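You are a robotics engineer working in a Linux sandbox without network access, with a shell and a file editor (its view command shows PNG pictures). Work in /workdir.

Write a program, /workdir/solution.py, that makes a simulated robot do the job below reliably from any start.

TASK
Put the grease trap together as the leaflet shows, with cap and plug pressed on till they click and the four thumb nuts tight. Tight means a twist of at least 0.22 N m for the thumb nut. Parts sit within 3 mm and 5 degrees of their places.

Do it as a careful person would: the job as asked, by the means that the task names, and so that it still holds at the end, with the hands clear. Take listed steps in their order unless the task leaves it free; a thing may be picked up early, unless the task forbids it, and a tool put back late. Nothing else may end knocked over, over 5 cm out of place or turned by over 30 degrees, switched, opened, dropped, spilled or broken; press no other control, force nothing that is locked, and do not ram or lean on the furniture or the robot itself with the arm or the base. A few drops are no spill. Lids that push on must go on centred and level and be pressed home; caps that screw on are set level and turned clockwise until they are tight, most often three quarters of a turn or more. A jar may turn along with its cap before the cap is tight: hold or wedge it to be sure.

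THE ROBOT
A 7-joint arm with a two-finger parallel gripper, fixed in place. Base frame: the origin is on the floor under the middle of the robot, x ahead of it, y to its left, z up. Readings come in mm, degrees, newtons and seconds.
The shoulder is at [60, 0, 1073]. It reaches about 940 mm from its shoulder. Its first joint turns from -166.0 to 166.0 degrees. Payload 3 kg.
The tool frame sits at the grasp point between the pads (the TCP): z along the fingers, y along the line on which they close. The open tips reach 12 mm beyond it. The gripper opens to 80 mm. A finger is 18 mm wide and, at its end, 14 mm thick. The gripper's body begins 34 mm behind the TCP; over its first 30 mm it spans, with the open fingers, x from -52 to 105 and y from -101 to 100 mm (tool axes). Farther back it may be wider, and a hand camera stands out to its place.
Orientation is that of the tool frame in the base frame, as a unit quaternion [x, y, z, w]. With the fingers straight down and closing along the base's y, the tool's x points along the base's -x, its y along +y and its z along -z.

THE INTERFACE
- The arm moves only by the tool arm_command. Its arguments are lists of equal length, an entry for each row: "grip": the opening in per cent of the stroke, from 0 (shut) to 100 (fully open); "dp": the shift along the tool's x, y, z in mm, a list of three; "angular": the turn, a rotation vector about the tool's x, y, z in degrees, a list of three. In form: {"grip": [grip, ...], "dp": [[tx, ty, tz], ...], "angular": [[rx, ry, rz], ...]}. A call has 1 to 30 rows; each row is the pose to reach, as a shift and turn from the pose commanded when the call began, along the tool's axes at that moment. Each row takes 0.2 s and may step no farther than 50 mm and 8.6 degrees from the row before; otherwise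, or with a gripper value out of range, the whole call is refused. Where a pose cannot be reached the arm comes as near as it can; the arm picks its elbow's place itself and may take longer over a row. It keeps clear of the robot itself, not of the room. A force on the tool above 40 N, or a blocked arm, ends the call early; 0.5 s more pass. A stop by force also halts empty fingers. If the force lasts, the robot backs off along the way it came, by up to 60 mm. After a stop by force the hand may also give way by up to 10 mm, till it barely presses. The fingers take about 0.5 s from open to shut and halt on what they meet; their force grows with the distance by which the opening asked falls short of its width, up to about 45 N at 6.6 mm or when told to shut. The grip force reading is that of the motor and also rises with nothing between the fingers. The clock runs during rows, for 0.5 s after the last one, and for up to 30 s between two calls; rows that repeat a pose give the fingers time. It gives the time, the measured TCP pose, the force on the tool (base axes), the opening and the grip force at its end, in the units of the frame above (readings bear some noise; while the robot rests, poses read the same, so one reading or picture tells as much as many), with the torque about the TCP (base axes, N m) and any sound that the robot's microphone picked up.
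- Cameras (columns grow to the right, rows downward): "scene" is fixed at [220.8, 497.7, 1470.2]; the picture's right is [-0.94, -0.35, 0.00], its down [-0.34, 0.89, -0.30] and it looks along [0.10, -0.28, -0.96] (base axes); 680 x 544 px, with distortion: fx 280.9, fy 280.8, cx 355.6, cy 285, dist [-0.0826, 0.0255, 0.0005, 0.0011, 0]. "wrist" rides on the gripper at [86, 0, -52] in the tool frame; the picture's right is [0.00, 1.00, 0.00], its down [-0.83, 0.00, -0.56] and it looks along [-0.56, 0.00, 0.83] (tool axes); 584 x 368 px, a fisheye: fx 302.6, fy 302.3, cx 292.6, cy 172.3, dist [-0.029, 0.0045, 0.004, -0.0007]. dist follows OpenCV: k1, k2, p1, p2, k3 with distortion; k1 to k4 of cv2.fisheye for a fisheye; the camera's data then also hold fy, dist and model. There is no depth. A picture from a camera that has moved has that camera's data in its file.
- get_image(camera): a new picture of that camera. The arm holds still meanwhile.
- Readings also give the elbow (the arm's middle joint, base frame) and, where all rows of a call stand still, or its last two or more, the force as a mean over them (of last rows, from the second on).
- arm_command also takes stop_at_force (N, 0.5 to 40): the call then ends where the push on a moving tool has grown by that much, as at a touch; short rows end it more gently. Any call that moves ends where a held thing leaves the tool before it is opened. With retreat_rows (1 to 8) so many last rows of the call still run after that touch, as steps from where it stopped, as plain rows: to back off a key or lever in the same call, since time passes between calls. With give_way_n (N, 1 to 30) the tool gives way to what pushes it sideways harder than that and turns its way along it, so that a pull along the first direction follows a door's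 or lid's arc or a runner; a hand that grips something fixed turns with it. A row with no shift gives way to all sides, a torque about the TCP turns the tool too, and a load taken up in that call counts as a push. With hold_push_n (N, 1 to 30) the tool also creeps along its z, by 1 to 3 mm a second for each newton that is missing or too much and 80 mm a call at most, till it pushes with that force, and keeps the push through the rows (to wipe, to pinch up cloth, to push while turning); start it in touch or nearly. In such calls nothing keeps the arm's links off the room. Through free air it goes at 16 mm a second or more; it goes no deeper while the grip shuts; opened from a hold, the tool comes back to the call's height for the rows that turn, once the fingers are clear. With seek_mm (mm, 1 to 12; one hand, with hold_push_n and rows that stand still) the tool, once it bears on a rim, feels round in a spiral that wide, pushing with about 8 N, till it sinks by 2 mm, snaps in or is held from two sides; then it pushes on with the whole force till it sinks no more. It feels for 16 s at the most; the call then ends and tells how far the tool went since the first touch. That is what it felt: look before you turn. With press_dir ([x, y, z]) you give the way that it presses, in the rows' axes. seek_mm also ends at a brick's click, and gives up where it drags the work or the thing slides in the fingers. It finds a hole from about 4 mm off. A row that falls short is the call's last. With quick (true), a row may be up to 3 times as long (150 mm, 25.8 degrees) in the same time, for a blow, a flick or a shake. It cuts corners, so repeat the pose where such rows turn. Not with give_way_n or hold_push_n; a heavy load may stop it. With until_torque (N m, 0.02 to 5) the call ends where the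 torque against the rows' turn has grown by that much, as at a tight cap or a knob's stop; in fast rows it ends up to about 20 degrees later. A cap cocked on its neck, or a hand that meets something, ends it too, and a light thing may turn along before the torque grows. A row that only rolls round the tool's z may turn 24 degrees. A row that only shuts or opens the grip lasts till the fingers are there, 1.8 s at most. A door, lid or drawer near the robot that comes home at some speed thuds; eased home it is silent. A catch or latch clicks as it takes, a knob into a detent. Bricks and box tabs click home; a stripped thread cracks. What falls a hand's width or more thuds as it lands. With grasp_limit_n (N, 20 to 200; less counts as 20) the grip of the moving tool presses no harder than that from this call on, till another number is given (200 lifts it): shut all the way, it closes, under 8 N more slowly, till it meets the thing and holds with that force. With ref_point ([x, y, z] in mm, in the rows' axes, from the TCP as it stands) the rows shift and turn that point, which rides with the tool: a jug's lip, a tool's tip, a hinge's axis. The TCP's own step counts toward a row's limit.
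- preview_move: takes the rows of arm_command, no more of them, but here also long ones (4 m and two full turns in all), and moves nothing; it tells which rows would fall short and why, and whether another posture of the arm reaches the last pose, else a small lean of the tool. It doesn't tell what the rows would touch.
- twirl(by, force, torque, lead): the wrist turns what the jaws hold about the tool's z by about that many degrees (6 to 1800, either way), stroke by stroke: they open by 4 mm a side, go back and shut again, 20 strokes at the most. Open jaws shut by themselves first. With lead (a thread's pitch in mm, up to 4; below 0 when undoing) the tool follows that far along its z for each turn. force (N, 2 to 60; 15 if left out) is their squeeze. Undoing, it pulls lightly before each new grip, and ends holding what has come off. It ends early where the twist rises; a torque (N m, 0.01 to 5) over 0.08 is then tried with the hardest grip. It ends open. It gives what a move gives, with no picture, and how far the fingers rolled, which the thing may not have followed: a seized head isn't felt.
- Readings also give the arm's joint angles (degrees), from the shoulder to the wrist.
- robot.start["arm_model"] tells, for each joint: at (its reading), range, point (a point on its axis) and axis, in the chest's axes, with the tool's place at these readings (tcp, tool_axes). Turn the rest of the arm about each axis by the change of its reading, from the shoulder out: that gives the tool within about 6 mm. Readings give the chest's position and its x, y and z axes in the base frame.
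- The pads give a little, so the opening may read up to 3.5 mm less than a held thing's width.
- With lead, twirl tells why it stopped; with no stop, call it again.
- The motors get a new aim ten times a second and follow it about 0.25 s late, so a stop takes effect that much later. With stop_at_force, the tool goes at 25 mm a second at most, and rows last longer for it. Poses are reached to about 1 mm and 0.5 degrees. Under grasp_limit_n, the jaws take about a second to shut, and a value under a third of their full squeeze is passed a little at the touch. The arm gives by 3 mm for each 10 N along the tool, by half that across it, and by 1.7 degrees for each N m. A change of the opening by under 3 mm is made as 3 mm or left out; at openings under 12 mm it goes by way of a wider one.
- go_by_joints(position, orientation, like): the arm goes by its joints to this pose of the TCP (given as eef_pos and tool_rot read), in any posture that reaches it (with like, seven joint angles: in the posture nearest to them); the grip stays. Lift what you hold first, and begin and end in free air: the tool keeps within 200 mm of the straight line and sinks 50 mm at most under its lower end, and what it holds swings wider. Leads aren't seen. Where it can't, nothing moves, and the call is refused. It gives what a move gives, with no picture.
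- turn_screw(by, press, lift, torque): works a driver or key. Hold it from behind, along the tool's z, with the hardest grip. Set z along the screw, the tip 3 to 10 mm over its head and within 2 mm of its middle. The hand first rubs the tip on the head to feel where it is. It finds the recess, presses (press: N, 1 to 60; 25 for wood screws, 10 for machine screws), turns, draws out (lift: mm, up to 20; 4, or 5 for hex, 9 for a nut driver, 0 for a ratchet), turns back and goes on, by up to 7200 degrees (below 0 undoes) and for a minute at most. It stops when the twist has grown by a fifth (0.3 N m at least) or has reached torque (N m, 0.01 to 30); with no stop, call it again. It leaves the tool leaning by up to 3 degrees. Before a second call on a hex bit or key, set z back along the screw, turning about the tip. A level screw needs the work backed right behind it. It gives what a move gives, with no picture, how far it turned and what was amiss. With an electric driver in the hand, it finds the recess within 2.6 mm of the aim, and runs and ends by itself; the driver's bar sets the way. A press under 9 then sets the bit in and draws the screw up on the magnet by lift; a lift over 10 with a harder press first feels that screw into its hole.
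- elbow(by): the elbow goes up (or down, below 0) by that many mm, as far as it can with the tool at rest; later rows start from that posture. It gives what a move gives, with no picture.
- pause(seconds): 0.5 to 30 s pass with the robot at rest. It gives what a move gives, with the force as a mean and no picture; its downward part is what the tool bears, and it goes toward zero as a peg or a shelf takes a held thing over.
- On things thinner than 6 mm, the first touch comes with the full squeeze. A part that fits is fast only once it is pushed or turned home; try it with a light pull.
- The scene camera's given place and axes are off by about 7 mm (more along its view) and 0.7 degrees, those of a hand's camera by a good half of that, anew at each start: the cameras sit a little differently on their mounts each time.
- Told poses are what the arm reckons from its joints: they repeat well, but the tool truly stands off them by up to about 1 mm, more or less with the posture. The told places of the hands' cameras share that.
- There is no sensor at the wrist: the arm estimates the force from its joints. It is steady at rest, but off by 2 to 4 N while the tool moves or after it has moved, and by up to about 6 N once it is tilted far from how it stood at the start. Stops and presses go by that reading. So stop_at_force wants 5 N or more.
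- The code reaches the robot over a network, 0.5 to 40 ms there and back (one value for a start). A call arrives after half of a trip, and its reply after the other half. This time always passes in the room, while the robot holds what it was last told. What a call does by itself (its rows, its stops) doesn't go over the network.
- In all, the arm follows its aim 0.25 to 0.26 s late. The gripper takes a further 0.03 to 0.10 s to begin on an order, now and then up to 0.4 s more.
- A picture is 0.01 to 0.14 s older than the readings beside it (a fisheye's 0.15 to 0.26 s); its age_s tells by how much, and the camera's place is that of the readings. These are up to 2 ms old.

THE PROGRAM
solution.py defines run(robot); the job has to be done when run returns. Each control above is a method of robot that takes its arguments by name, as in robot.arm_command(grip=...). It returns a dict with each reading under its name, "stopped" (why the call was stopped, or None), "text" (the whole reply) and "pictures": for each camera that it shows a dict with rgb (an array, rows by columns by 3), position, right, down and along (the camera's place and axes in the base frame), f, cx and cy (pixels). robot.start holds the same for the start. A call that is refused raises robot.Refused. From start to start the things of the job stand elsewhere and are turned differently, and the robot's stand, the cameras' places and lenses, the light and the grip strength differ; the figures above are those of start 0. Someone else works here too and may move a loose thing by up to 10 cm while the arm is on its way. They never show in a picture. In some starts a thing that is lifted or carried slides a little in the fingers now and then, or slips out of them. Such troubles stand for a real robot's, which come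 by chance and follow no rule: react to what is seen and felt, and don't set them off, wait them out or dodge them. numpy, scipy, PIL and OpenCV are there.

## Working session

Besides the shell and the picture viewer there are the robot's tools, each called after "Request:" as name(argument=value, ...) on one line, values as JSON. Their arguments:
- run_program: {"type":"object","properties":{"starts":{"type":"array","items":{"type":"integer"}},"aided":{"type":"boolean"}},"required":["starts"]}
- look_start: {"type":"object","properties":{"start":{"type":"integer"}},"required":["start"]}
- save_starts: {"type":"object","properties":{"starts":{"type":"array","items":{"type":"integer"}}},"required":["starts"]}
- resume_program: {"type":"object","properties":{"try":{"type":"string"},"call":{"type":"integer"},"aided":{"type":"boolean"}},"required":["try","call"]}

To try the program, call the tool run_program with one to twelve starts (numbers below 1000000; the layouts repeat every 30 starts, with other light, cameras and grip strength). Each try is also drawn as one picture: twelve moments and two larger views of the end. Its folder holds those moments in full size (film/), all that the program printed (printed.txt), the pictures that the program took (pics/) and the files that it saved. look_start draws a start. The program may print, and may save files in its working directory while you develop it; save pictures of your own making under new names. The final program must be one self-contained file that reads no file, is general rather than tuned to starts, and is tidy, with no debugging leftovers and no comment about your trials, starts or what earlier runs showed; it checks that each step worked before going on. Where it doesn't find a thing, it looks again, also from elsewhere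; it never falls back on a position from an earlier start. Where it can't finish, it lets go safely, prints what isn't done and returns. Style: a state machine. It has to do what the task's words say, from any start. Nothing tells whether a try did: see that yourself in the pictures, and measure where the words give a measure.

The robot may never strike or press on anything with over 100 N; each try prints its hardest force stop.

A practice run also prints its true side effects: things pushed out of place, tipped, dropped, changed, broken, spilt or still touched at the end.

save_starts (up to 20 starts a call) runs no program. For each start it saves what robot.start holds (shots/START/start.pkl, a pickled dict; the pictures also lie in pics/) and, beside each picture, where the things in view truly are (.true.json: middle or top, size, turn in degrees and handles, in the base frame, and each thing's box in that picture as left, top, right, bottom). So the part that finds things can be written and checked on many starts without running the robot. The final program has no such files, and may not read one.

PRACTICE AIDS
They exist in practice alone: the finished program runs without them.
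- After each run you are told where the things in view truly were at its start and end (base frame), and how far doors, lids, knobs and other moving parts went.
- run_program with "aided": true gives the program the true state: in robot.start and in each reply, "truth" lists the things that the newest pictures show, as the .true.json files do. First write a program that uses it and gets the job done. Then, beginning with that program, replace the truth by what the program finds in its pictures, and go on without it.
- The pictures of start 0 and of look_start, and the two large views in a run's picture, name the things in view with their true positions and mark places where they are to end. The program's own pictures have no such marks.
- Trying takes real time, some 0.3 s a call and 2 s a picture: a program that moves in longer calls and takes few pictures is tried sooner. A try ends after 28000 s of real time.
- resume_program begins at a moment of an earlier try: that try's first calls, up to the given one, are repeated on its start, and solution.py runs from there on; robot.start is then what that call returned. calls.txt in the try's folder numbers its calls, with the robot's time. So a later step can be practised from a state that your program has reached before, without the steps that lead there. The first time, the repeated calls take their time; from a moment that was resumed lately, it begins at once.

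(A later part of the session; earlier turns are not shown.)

View /workdir/tmp/o.png

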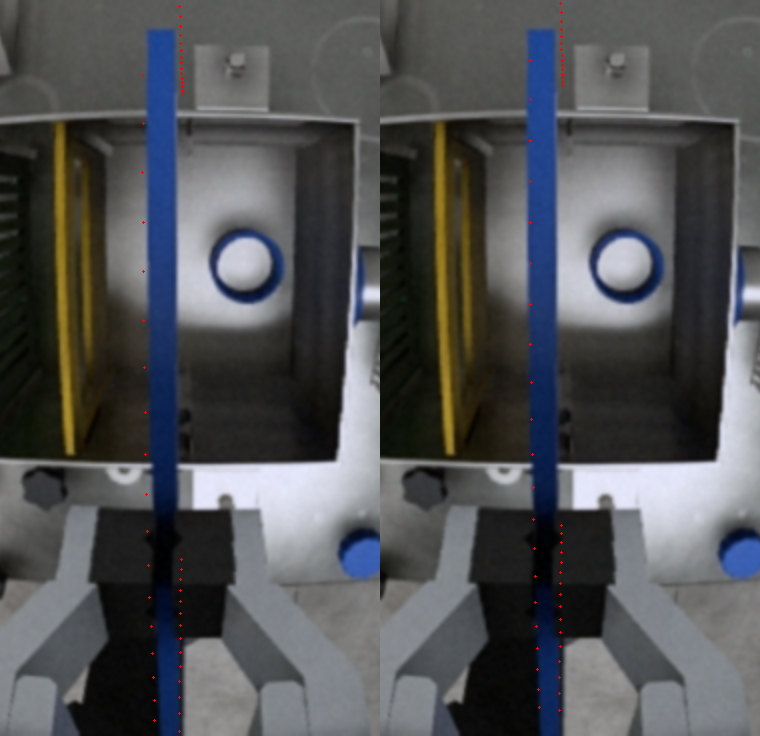

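```bash
cd /workdir && ls && wc -l src/* && grep -n "may_retake\|measure_plate\|plate_move" src/*.py
```

```text
dev
final.py
pics
runs
shots
solution.py
src
start0
tmp
    84 src/a_base.py
   306 src/b_view.py
   364 src/c_find.py
   170 src/d_arm.py
   570 src/e_plan.py
   658 src/f_job.py
  2152 total
src/c_find.py:314:def plate_move(kind, view, held, tips, sags):
src/f_job.py:136:            return self.measure_plate(view)
src/f_job.py:146:    def measure_plate(self, view):
src/f_job.py:149:        slid, slide = plate_move(self.kind, view, self.held, [0], (0, 6, 12, 18))
src/f_job.py:150:        pivoted, pivot = plate_move(self.kind, view, self.held, (5, -5, 10, -10, 16, -16, 26, -26), (0, 8))
src/f_job.py:420:        may_retake = self.tries["get a good hold of it", self.step] < (2 if self.kind in PLATES else 4)
src/f_job.py:421:        if not self.measure_held(view) and may_retake:
src/f_job.py:531:            self.measure_plate(self.look())
```

```bash
cd /workdir && cat src/f_job.py | sed -n 1,420p
```

```text
# ---------------------------------------------------------------- the job

AWKWARD = 8.0                # a washer that would cost more to take is towed to a better place first


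class Stuck(Exception):
    """The job can't be taken any further."""


def viewpoints(point, height, back):
    """Poses from which the hand's camera has a point in view, each from another side."""
    poses = []
    for spin in (0, 90, -60, 45, 135, -30, 180):
        ahead = yawed(azimuth(point) + spin)[:, 0]
        pose = drawn_in((at_height(point - back * ahead, height), hand_axes(bearing(ahead))), WRIST_FAR - 10)
        if in_reach(pose) and apart(pose[0], SHOULDER) > 280 and (point - pose[0]) @ ahead > back - 40:
            poses.append(pose)
    return poses or [from_polar([azimuth(point), 300, height, 180, 0, 0])]


class Job:
    """A state machine: each state is a method that does its share and returns the next state."""

    def __init__(self, robot):
        self.robot, self.arm, self.bench = robot, Arm(robot), Bench()
        self.mount = np.zeros(6)
        self.steps = []              # what is still to do
        self.tries = Counter()
        self.mistaken = []           # places where the trap seemed to be, but wasn't
        self.views = []              # the pictures in which the trap, and later the part at hand, was measured
        self.grasp = None
        self.held = None             # the part's pose in the tool's frame, while it is in the hand
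        self.yaws = None             # the held part's turns about its seat

    def run(self):
        state = self.survey
        try:
            while state:
                state = self.advance(state)
        except (Stuck, self.robot.Refused) as trouble:
            self.give_up(trouble)

    def advance(self, state):
        try:
            return state()
        except Slipped:
            return self.lost

    @property
    def step(self):
        return self.steps[0]

    @property
    def kind(self):
        return self.steps[0].kind

    def attempt(self, what, limit):
        """Counts the attempts at something within the present step, up to a limit."""
        key = what, *self.steps[:1]
        self.tries[key] += 1
        if self.tries[key] > limit:
            raise Stuck(f"{limit} attempts to {what} have failed")
        return self.tries[key]

    # ---- moving and looking

    def safe_height(self):
        return OVER_ALL + max(15.0, np.linalg.norm(self.held[0]) if self.held else 0.0)

    def travel(self, pose, exactly=True):
        """Goes to a pose, passing over all that stands on the bench."""
        for extra in (0, 0, 50):
            stopped = self.arm.travel(pose, self.safe_height() + extra)
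            if (stopped or not self.held) and self.arm.straighten(self.safe_height() + 55):
                stopped = self.arm.travel(pose, self.safe_height() + extra)
            if not stopped or (stopped == SHORT and not exactly):
                return
        raise Stuck("the arm's way is blocked")

    def look(self):
        picture = self.robot.get_image(camera="wrist")["pictures"]["wrist"]
        return View(picture, self.arm.pose[0], self.arm.opening, self.mount)

    def look_at(self, point, variant=0, height=1040.0, back=70.0):
        poses = viewpoints(point, max(height, self.safe_height()), back)
        poses = [pose for pose in poses if not self.bench.hides(carry(pose, CAMERA_PLACE), point)] or poses
        self.travel(poses[variant % len(poses)], exactly=False)
        return self.hide_held(self.look())

    def hide_held(self, view):
        if self.held:
            view.hide(carry(compose(view.tool, self.held), corners(*self.kind.extent + [[-3], [3]])))
        return view

    def track_trap(self, view):
        """Corrects the trap's pose from a picture; False if that doesn't show it where it was."""
        edges, rise = (rim_edges, 0.0) if self.bench.wanted(LID) else (lid_edges, LID_Z)
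        fit = Fit([view], edges, shifted(self.bench.trap, UP * rise), (2, 2, 0, 0, 0, 0.7), (5, 3, 2))
        if fit.support > 0.6 and fit.shown > 0.12:
            self.bench.trap = shifted(fit.pose, -UP * rise)
            return True
        return False

    def locate_trap(self):
        """Looks at the trap from above, and follows it if it has been moved."""
        for variant in range(6):
            old = self.bench.trap
            view = self.look_at(old[0], variant, 1060.0 + 40 * (variant > 0))
            kind, z = (TRAP, TABLE) if self.bench.wanted(LID) else (LID, TABLE + LID_Z)
            for (place, axes), score in sightings(kind, view, z, 0.0 if self.steps else 6.0):
                if score > 0.6 and apart(place, old[0]) < 170:
                    self.bench.trap = standing(*place[:2], wrap(bearing(axes[:, 0]), bearing(old[1][:, 0]) - 90, 180))
                    if not self.steps:
                        return
                    break
            if self.track_trap(view) and apart(self.bench.trap[0], old[0]) < 5:
                return
        raise Stuck("the trap isn't to be seen")

    def measure(self, thing):
        """Looks at a loose thing from two sides; False if it isn't there."""
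        self.views = [self.look_at(thing.middle, 2 * thing.visits + side) for side in (0, 1)]
        for view in self.views:
            self.bench.note(view)
        return thing.confirm(self.views, thing.kind in self.bench.astray) and thing in self.bench.things

    def measure_held(self, view):
        """Corrects the part's pose in the hand from a picture; False if it has slid too far to tell."""
        expected = compose(view.tool, self.held)
        if self.kind in (CAP, PLUG, WASHER, NUT):
            edges = hub_edges if self.kind is NUT else self.kind.edges
            fit = Fit([view], edges, expected, (3, 1, 0, 0, 0, 0), (8, 5, 2.5))
            return fit.support > 0.35 and -1.2 < fit.change[0] < 3.2 and abs(fit.change[1]) < 2.5
        if self.kind in PLATES:
            return self.measure_plate(view)
        freedom = (4, 4, 4, 3, 3, 3) if self.kind is LID or self.grasp.roll else (4, 1, 4, 1, 4, 1)
        for tip, sag in [(t, s) for s in (0, 6) for t in (0, 4, -4, 9, -9)]:
            guess = compose(view.tool, compose((np.array([0.0, 0.0, sag]), turn([0, tip, 0])), self.held))
            fit = Fit([view], self.kind.edges, guess, freedom, (10, 6, 4, 2.5))
            if fit.support > 0.68:
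                self.held = compose(inverse(view.tool), fit.pose)
                return True
        return False

    def measure_plate(self, view):
        """A plate can slide along the fingers or pivot in them; the two look alike unless its end is in view."""
        end_shows = abs(carry(inverse(self.held), CAMERA_PLACE)[0]) > 79
        slid, slide = plate_move(self.kind, view, self.held, [0], (0, 6, 12, 18))
        pivoted, pivot = plate_move(self.kind, view, self.held, (5, -5, 10, -10, 16, -16, 26, -26), (0, 8))
        lead = pivoted - slid if tilt(pivot) > 3.5 else 0.0
        if lead > 0.38:
            self.held = compose(pivot, self.held)
            return True
        if slide[0][2] > 7:
            self.held = compose(slide, self.held)
        return lead < 0.2 and (end_shows or slide[0][2] <= 7)

    def shows_seated(self, view, step):
        target = step.target(self.bench.trap)
        fit = fit_part(step.kind, [view], target, 1.0, 3.0)
        play = 5.0 if step.kind in PLATES else 3.5
        return fit.support > 0.48 and np.linalg.norm(fit.pose[0] - target[0]) < play

    def in_place(self, step):
        """Whether a picture from one of several sides shows a step's part on its seat; a plate not just edge-on."""
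        for variant in (2, 3, 1, 0) if step.kind in PLATES else (0, 1, 2):
            target = step.target(self.bench.trap)
            view = self.look_at(target[0], variant, 1010.0, 30.0)
            edge_on = step.kind in PLATES and abs(carry(inverse(target), view.eye)[1]) < 35
            if step.kind is not LID and not self.track_trap(view):
                self.locate_trap()
            elif not edge_on and self.shows_seated(view, step):
                return True
        return False

    def over_seat(self):
        return compose(self.arm.pose, self.held)[0][2] - TABLE - self.step.seat[2]

    def let_go(self):
        if self.held:
            self.bench.last_foot = compose(self.arm.pose, self.held)[0]
        self.arm.least_opening, self.held, self.yaws = 0.0, None, None
        self.arm.send([self.arm.pose])
        self.arm.grip(self.kind.width + JAW_PLAY)

    def rise(self, by):
        self.arm.line(drawn_in(shifted(self.arm.aim, UP * by)), 10)

    def withdraw(self, grasp):
        self.arm.along([pose for pose in grasp.way_out() if pose[0][2] > self.arm.aim[0][2]] or [self.arm.aim], 20)

    # ---- states: getting to know the bench

    def survey(self):
        """Looks round for the trap's rim, from farther out if the near views leave a doubt."""
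        aside = wrap(12 * (self.attempt("find the trap", 5) - 1), -15, 30)
        self.views, seen = [], []
        for angle, radius in [(a, 370) for a in (100, 70, 40, 10, -20)] + [(a, 540) for a in (-10, 20, 50, 80)]:
            self.travel(from_polar([angle + aside, radius, 1080, 0, 0, 0]), exactly=False)
            self.views.append(self.look())
            seen += [(score - 0.25 * sum(apart(pose[0], place) < 60 for place in self.mistaken), pose)
                     for pose, score in sightings(TRAP, self.views[-1], TABLE, 6.0)]
            score, pose = max(seen, key=lambda sighting: sighting[0], default=(0.0, None))
            if len(self.views) >= 5 and score > 0.75:
                break
        if score < 0.4:
            return self.survey
        self.bench.trap = standing(*pose[0][:2], bearing(pose[1][:, 0]))
        return self.calibrate

    def calibrate(self):
        """Finds the camera's error and the trap's pose together, from views all round the empty trap."""
        self.attempt("measure the trap", 8)
        centre, views = self.bench.trap[0], []
        for spin, back, height in ((90, 60, 1060), (-90, 60, 1060), (0, 60, 1060), (0, 0, 965)):
            ahead = yawed(azimuth(centre) + spin)[:, 0]
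            pose = at_height(centre - back * ahead, height), hand_axes(bearing(ahead))
            self.travel(drawn_in(pose, WRIST_FAR - 4), exactly=False)
            views.append(self.look())
        rough = Fit(views, rim_edges, self.bench.trap, (9, 9, 0, 0, 0, 3), (14, 9, 6, 4, 3), np.zeros(6))
        ends = [spun(rough.pose, angle) for angle in (0, 180)]
        socket = ring(20.7, [SOCKET[2]], SOCKET)
        blue = [np.mean([np.nan_to_num(view.read("is blue", carry(end, socket)[None])) for view in views])
                for end in ends]
        fit = Fit(views, empty_trap_edges, ends[np.argmax(blue)], (9, 9, 0, 0, 0, 3), (10, 6, 4, 3, 2), np.zeros(6))
        if np.ptp(blue) < 0.15 or min(map(fit.support_in, views)) < 0.5:
            with suppress(Stuck):
                self.locate_trap()
                return self.calibrate
            self.mistaken.append(centre)
            return self.survey
        self.mount, self.bench.trap = fit.change[6:], fit.pose
        for view in self.views + views[:3]:
            view.remount(self.mount)
            self.bench.note(view)
        self.steps = leaflet(self.bench.trap)
        return self.find

    def search(self):
        """Looks over the bench, place by place, till a new part of the wanted kind shows, upright or not."""
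        bench, variant = self.bench, self.attempt("search for it", 3) - 1
        bench.astray.add(self.kind)
        places = [from_polar([azimuth(bench.trap[0]) + angle, radius, TABLE, 0, 0, 0])[0]
                  for radius in (400, 620, 800) for angle in (-50, -25, 0, 22, 44)]
        places += list(carry(bench.trap, [(0, 0, LID_Z), (210, 0, 0), (-210, 0, 0), (0, 160, 0), (0, -160, 0)]))
        while places:
            places.sort(key=lambda place: apart(place, self.arm.pose[0]))
            bench.note(self.look_at(places.pop(0), variant))
            if any(thing.belief > SURE and not thing.visits for thing in bench.ranked(self.kind)):
                return self.find
        for thing in bench.things:
            thing.visits = 0
        return self.find

    def gather(self):
        """While the pipe is still loose: has it tow out any washer that lies too far behind the trap for the hand."""
        bench = self.bench
        if self.attempt("gather the washers", 4) == 1:
            for side in (-100, 100):
                bench.note(self.look_at(bench.trap[0] + yawed(azimuth(bench.trap[0])) @ [180, side, 0]))
        for washer in bench.found(WASHER) if self.tries["gather the washers", self.step] < 4 else []:
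            far = apart(washer.middle, SHOULDER) > 760
            if far and self.measure(washer) and awkwardness(bench, washer) > AWKWARD:
                seat = carry(inverse(bench.trap), washer.pose[0] + 3 * UP)
                self.steps.insert(0, Step(PIPE, tuple(seat), tows=washer))
                break
        return self.bring if self.held else self.find

    # ---- states: fetching a part

    def find(self):
        """Picks one of the wanted parts, those on the lid first and fallen ones last, and plans how to take it."""
        fresh = [thing for thing in self.bench.ranked(self.kind) if thing.visits < 4]
        things = [thing for thing in fresh[:self.bench.wanted(self.kind)] if thing.belief > SURE]
        if not things and (not fresh or self.attempt("follow a faint sighting", 18) % 6 == 1):
            return self.search
        self.attempt("find it", 30)
        things = [t for t in things if t.level >= ON_LID] or [t for t in things if not t.fallen] or things or fresh[:1]
        choice = plan_grasp(self.step, self.bench, things) if len(things) > 1 else None
        thing = choice.thing if choice else things[0]
        self.grasp = plan_grasp(self.step, self.bench, [thing]) if self.measure(thing) else None
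        return self.approach if self.grasp else self.find

    def approach(self):
        """Goes down to just over the part, and looks whether it is still there."""
        thing, way = self.grasp.thing, self.grasp.way_out(HOVER)
        self.arm.gap = self.kind.width + JAW_PLAY
        self.travel(way[-1], exactly=False)
        if self.arm.along(way[::-1], 12, stop_at_force=12):
            return self.back_off
        view, play = self.look(), float(tilt(thing.pose) > 0.1)
        views = [view] + (self.views if self.kind in PLATES else [])
        fit = fit_part(self.kind, views, thing.pose, 5.0, 2 * play, 5 * play)
        if fit.support_in(view) < 0.5 or apart(fit.pose[0], thing.pose[0]) > 7:
            return self.back_off
        thing.pose = fit.pose
        return self.take

    def take(self):
        arm, grasp, kind = self.arm, self.grasp, self.kind
        way, skew = grasp.way_out(0.0, HOVER), np.sin(np.radians(grasp.roll))
        if arm.along(way[::-1], 4, stop_at_force=10):
            return self.back_off
        arm.grip(0.0)
        askew = abs(skew) + (0.0 if grasp.thing.fallen else np.sin(np.radians(tilt(grasp.thing.pose))))
        if not max(kind.width - 5, kind.width / 2) < arm.opening < kind.width + 2.5 + 25 * askew:
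            self.let_go()
            return self.back_off
        arm.least_opening, arm.sounds = kind.width / 2, ""
        place, axes = grasp.held()
        self.held = place - (arm.pose[0] - way[0][0]) @ way[0][1] * [1, 0, 1], axes
        self.bench.taken(grasp.thing)
        # Jaws that lean sideways tilt a plate; the hand yields by as much, so that its stand stays where it is.
        give = -kind.hold * skew * (kind in PLATES) * at_height(way[0][1][:, 1], 0.0)
        way, rest = ([drawn_in(shifted(pose, give)) for pose in part] for part in (way, grasp.way_out(HOVER)))
        if arm.along(way, 5, stop_at_force=25) not in (None, SHORT):
            return self.leave
        stopped = arm.along(rest, 25)
        return self.set_down if grasp.aside or stopped not in (None, SHORT) else self.bring

    def leave(self):
        """The part doesn't come free: lowers it again, and lets go."""
        self.arm.line(self.grasp.pose(), 3, stop_at_force=10)
        self.let_go()
        self.attempt("lift it", 3)
        self.bench.things.append(self.grasp.thing)
        return self.back_off

    def back_off(self):
        self.grasp.thing.failed.append(self.grasp.pose())
        self.bench.astray.add(self.kind)
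        self.withdraw(self.grasp)
        return self.find if self.bench.possible(self.grasp.thing) else self.retake

    def set_down(self):
        """Stands the part on the bench, to take it afresh."""
        self.stand_on_bench()
        self.attempt("get a good hold of it", 8)
        self.locate_trap()
        return self.find

    def lower(self, plan):
        """Lowers the held part as planned till it touches; False if the arm doesn't get there."""
        arm, kind = self.arm, self.kind
        if kind.period:
            way = [compose(pose, compose(plan.held(), inverse(self.held))) for pose in plan.way_out()]
        else:
            lowest = carry(compose(plan.pose(), self.held), kind.body)[:, 2].min()
            way = [shifted(pose, UP * (plan.thing.level - lowest)) for pose in plan.way_out()]
        way = [drawn_in(pose) for pose in way]
        if arm.aim[0][2] > way[-1][0][2] - 5 or apart(arm.aim[0], way[0][0]) > 100:
            self.travel(way[-1], exactly=False)
        way = [pose for pose in way[::-1] if pose[0][2] <= arm.aim[0][2] + 1] or [arm.aim]
        stopped = (arm.along(way[:-2] or [arm.aim], 12, stop_at_force=10)
                   or arm.along(way[-2:] + [shifted(way[-1], -UP * 4)], 3, stop_at_force=7))
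        return stopped != SHORT or arm.pose[0][2] < way[-1][0][2] + 8

    def stand_on_bench(self):
        for _ in range(4):
            kind, plan = self.kind, plan_set_down(self.bench, self.grasp)
            plan.thing.failed.append(plan.pose())
            if self.lower(plan):
                middle = middle_of(kind, compose(self.arm.pose, self.held))
                self.let_go()
                pose = plan.thing.pose if kind.period else standing(*middle[:2], z=plan.thing.level)
                self.bench.things.append(Thing(kind, pose, 1.5))
                return self.withdraw(plan)
        raise Stuck("there is no place to put it down")

    def lost(self):
        """The part has slipped out of the fingers: it may have fallen onto its seat, or onto the bench."""
        where = self.arm.pose[0]
        self.let_go()
        self.attempt("keep hold of it", 5)
        self.step.thread = None
        self.bench.astray.add(self.kind)
        if apart(where, self.grasp.thing.pose[0]) < 90:
            self.withdraw(self.grasp)
        self.bench.note(self.look_at(at_height(where, TABLE), height=1080.0))
        if apart(where, self.step.target(self.bench.trap)[0]) > (190 if self.kind.period else 70):
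            return self.find
        return self.retake if self.step.early or self.step.tows else self.check

    def retake(self):
        """Takes hold again of a part that sits askew or short of its place; if it isn't there, it has fallen off."""
        count, step, bench = self.attempt("fit it", 4), self.step, self.bench
        if step.kind is not LID:
            with suppress(Stuck):
                self.locate_trap()
        target = step.target(bench.trap)
        self.views = [self.look_at(target[0], side, 1040.0, 30.0) for side in (0, 1)]
        fit = best_of(seat_fits(step.kind, self.views, target, np.arange(0, step.hover, 11)))
        bench.astray.add(step.kind)
        for view in self.views:
            bench.note(view)
        if fit.support < 0.55:
            return self.find
        bench.things.append(Thing(step.kind, fit.pose, 1.5))
        self.grasp = plan_grasp(step, bench, bench.things[-1:])
        if self.grasp and step.kind.lobes and count == 2:    # only on the bench does it show whether it is upside down
            self.grasp.aside = True
        return self.approach if self.grasp else self.find

    # ---- states: fitting a part

    def hand(self, over, spin=0.0):
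        return hand_at(self.step, self.bench.trap, self.held, self.yaws[0] + spin, over)

    def can_place(self):
        cost, self.yaws = plan_placing(self.step, self.bench, self.held, None if self.yaws is None else self.yaws[0])
        return cost < 100

    def bring(self):
        """Holds the part over its seat, and looks at how it sits in the hand and where the trap is."""
        if not self.can_place():
            return self.set_down
        self.travel(drawn_in(self.hand(self.step.hover)))
        view = self.look()
        may_retake = self.tries["get a good hold of it", self.step] < (2 if self.kind in PLATES else 4)
```

```bash
cd /workdir && sed -n 420,660p src/f_job.py
```

```text
        may_retake = self.tries["get a good hold of it", self.step] < (2 if self.kind in PLATES else 4)
        if not self.measure_held(view) and may_retake:
            return self.set_down
        if self.kind is not LID and not self.step.tows and not self.track_trap(self.hide_held(view)):
            self.locate_trap()
        if self.kind is NUT and not (self.shows_seated(view, self.washer_step()) or self.in_place(self.washer_step())):
            return self.step_back
        if not self.can_place():
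            return self.set_down
        hover = drawn_in(self.hand(self.step.hover))
        if apart(hover[0], self.arm.aim[0]) > 12 or angle_between(hover, self.arm.aim) > 8:
            self.travel(hover)
        self.arm.line(hover, 4)
        return self.tow if self.step.tows else self.insert

    def washer_step(self):
        return next(step for step in self.bench.done if step.kind is WASHER and step.seat[:2] == self.step.seat[:2])

    def step_back(self):
        """The washer has left the nut's stud: puts the nut down, to fit the washer again first."""
        self.stand_on_bench()
        self.attempt("keep its washer on the stud", 3)
        self.steps.insert(0, self.washer_step())
        self.bench.done.remove(self.step)
        return self.retake

    def tow(self):
        """Feels the pipe down over the washer, and draws that along."""
        arm, washer, start = self.arm, self.step.tows, self.hand(0.0)
        route = plan_towing(self.bench, washer, start, self.held)
        arm.line(shifted(start, UP * 14), 12, stop_at_force=10)
        for offset in [0 * UP] + [yawed(angle + 18 * r)[:, 0] * r for r in (1.8, 3.4) for angle in range(0, 360, 60)]:
            arm.along([shifted(start, offset + UP * 11), shifted(start, offset - UP)], 2, stop_at_force=6)
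            if self.over_seat() < 2.5:
                arm.along([shifted(pose, offset) for pose in route], 8, stop_at_force=12)
                washer.pose = standing(*compose(arm.pose, self.held)[0][:2])
                break
            arm.line(shifted(arm.aim, UP * 5), 3)
        self.rise(30)
        self.steps.pop(0)
        self.yaws = None
        return self.gather

    def seated(self):
        """Whether the held part is down; a plate that has slid in the fingers gets there sooner than expected."""
        play = 22.0 if self.kind in PLATES else {NUT: 1.6, CAP: 3.0, PLUG: 3.0}.get(self.kind, 5.0)
        return self.over_seat() < self.step.early + play

    def push_down(self, force):
        if not self.seated():
            self.arm.line(shifted(self.arm.aim, UP * (self.step.early - 4 - self.over_seat())), 3, stop_at_force=force)

    def caught_on_rim(self):
        return self.kind in PLATES and self.over_seat() > 112

    def funnel(self):
        """A plate that has pivoted in the fingers goes in aslant; as it is turned back, the walls set it straight."""
        hover, low = self.step.hover, self.over_seat() - 6
        slant = min((35, -35, 27, -27, 19, -19), key=lambda angle: strain(self.hand(low, angle)) - abs(angle))

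        def aslant(share, over):
            return drawn_in(shifted(self.hand(over, slant * share), 8 * share * self.bench.trap[1][:, 0]))

        self.arm.along([aslant(0, hover), aslant(1, hover)], 10)
        if self.arm.along([aslant(1, low)], 2.5, stop_at_force=7) in (None, SHORT):
            way = map(aslant, np.linspace(1, 0, 24), np.linspace(low, max(low + 2, 138), 24))
            self.arm.along(list(way), 4, until_torque=0.9)

    def insert(self):
        step, arm = self.step, self.arm
        arm.along([self.hand(step.hover - 10), self.hand(step.early - 4)], 3, stop_at_force=8)
        if self.caught_on_rim():
            self.funnel()
        self.push_down(8)
        if self.kind not in PLATES and not self.seated():
            arm.send([arm.aim] * 5, hold_push_n=8, seek_mm=4, press_dir=(-UP @ arm.aim[1]).tolist())
            self.push_down(6)
        elif not self.seated() and not self.caught_on_rim():
            arm.grip(self.kind.width + JAW_PLAY)    # a plate that is askew in its guides comes straight when let go
            arm.grip(0.0)
            self.push_down(8)
        if self.kind is NUT:
            return self.screw if 4.5 < self.over_seat() < 11.5 else self.draw_out
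        if not self.seated():
            return self.draw_out
        return self.settle if self.kind is WASHER else self.release

    def settle(self):
        """Feels for the ten corners of a washer's rim; turns one to 45 degrees on the lid, where it lies firmly."""
        arm, washer = self.arm, shifted(compose(self.arm.pose, self.held), UP * 0.5)
        angles, widths = np.array([13.5, 4.5, -4.5, -13.5]), []

        def swing(angle):
            return arm.line(drawn_in(compose(spun(washer, angle), inverse(self.held))), stop_at_force=12)

        swing(0.0)
        for angle in angles:
            arm.grip(WASHER.width + JAW_PLAY)
            if swing(angle):
                return self.release
            arm.grip(0.0)
            widths.append(arm.opening)
        phase = np.angle((widths - np.mean(widths)) @ np.exp(10j * np.radians(angles)), deg=True)
        corner = bearing(washer[1][:, 1] @ self.bench.trap[1]) + phase / 10
        swing(angles[-1] + wrap(45 - corner, 0, 18))
        return self.release

    def draw_out(self):
        self.rise(self.step.hover - self.over_seat())
        count = self.attempt("seat it", 6)
        if self.kind in PLATES:
            self.measure_plate(self.look())
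        if self.kind is LID or count % 2 == 0:
            return self.set_down
        self.locate_trap()
        return self.bring

    def release(self):
        self.let_go()
        self.rise(30)
        return self.press if self.kind in PRESSED else self.check

    def press(self):
        """Pushes the part home with the finger tips, harder each time; a cap or a plug has to click."""
        arm, gap = self.arm, 14.0 if self.kind is PIPE else 0.0
        home = plan_press(self.step, self.bench, gap)
        above = drawn_in(shifted(home, UP * (self.step.early + 10)))
        pushes = (lambda: arm.along([shifted(home, -UP * 14)], 1.2, stop_at_force=30),
                  lambda: arm.send([arm.aim] * 15, hold_push_n=30),
                  lambda: arm.send([shifted(home, -UP * 18)] * 2))
        arm.gap = gap
        self.travel(above)
        for push in pushes:
            arm.along([shifted(home, UP * (self.step.early + 3))], 4, stop_at_force=10)
            push()
            down = arm.pose[0][2] - home[0][2] < 2.5
            arm.line(above, 8)
            if down and (self.kind is PIPE or "snap" in arm.sounds or "click" in arm.sounds):
                return self.check
        return self.retake

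    def check(self):
        """Looks whether the part is in its place. Each nut that goes on calls for a second round over all of them."""
        step, bench = self.step, self.bench
        if not self.in_place(step):
            self.attempt("see it in its place", 8)
            return self.check if step.thread else self.retake
        self.steps.pop(0)
        bench.done.append(step)
        if step.thread:
            step.thread.offset = np.clip(step.thread.foot - step.target(bench.trap)[0], -2.5, 2.5)
            self.steps += [other for other in bench.done if other.thread and other not in self.steps]
        return self.go_on

    def go_on(self):
        for thing in self.bench.things:
            thing.visits = 0
        if not self.steps:
            return self.finish
        if self.step.thread:
            return self.tighten
        return self.gather if self.kind is PIPE else self.find

    # ---- states: the nuts

    def screw(self):
        """Runs the nut down its stud, and turns it tight."""
        step, (place, axes) = self.step, self.step.target(self.bench.trap)
        step.thread, step.grasp = Thread(self.arm, self.held, bearing(axes[:, 0]) + self.yaws, place[2]), self.grasp
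        return self.release if step.thread.run_down() and step.thread.turn_tight() else self.unscrew

    def grip_nut(self):
        """Takes hold again of a nut on its stud; False if it isn't to be seen there, or the jaws don't get round it."""
        arm, nut = self.arm, self.step.thread
        self.attempt("turn it", 12)
        if not self.in_place(self.step):
            return False
        arm.gap = NUT.width + JAW_PLAY
        nut.foot, nut.angle = at_height(self.step.target(self.bench.trap)[0] + nut.offset, nut.foot[2]), nut.first
        self.travel(drawn_in(shifted(nut.hand(nut.first), UP * 30)))
        if not arm.line(nut.hand(nut.first), 4, stop_at_force=10):
            arm.grip(0.0)
        return abs(arm.opening - NUT.width) < 5

    def tighten(self):
        """The second round: later nuts may have drawn the lid down from under the earlier ones."""
        tight = self.grip_nut() and self.step.thread.turn_tight()
        self.let_go()
        self.rise(30)
        return self.inspect if tight else self.tighten

    def inspect(self):
        """Looks under a tight nut from three sides: a washer that has been thrown up hides the foot of its hub."""
        for variant in range(3):
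            view = self.look_at(self.step.target(self.bench.trap)[0], variant, 980.0, 80.0)
            self.track_trap(view)
            fit = Fit([view], hub_edges, self.step.target(self.bench.trap), (1.5, 1.5, 1, 0, 0, 0), (4, 2.5))
            if fit.shown > 0.8 and fit.support < 0.58:
                self.attempt("get its washer to lie under it", 3)
                return self.unscrew
        self.steps.pop(0)
        return self.go_on

    def unscrew(self):
        """Takes a nut off its stud again, so that it can be set on afresh."""
        step, nut = self.step, self.step.thread
        if not self.held and not self.grip_nut():
            self.let_go()
            self.rise(30)
            return self.unscrew
        if not nut.undo():
            self.let_go()
            raise Stuck("a nut doesn't come off its stud")
        self.held, self.grasp, self.arm.least_opening, step.thread = nut.held, step.grasp, NUT.width / 2, None
        self.bench.done = [other for other in self.bench.done if other is not step]
        return self.draw_out

    # ---- states: the end

    def finish(self):
        self.clear_hand()
        print("The grease trap is together.")

    def clear_hand(self):
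        self.rise(max(1080 - self.arm.aim[0][2], 0.0))

    def give_up(self, trouble):
        with suppress(Stuck, Slipped, self.robot.Refused):
            if self.held:
                self.stand_on_bench()
        self.arm.grip(min(self.arm.opening + JAW_PLAY, STROKE))
        self.clear_hand()
        left = [("tighten and check the " if step.thread else "fit the ") + step.kind.name
                for step in self.steps if not step.tows]
        print(f"Not finished: {trouble}. Still to do: {', '.join(left) or 'everything'}.")


def run(robot):
    Job(robot).run()
```

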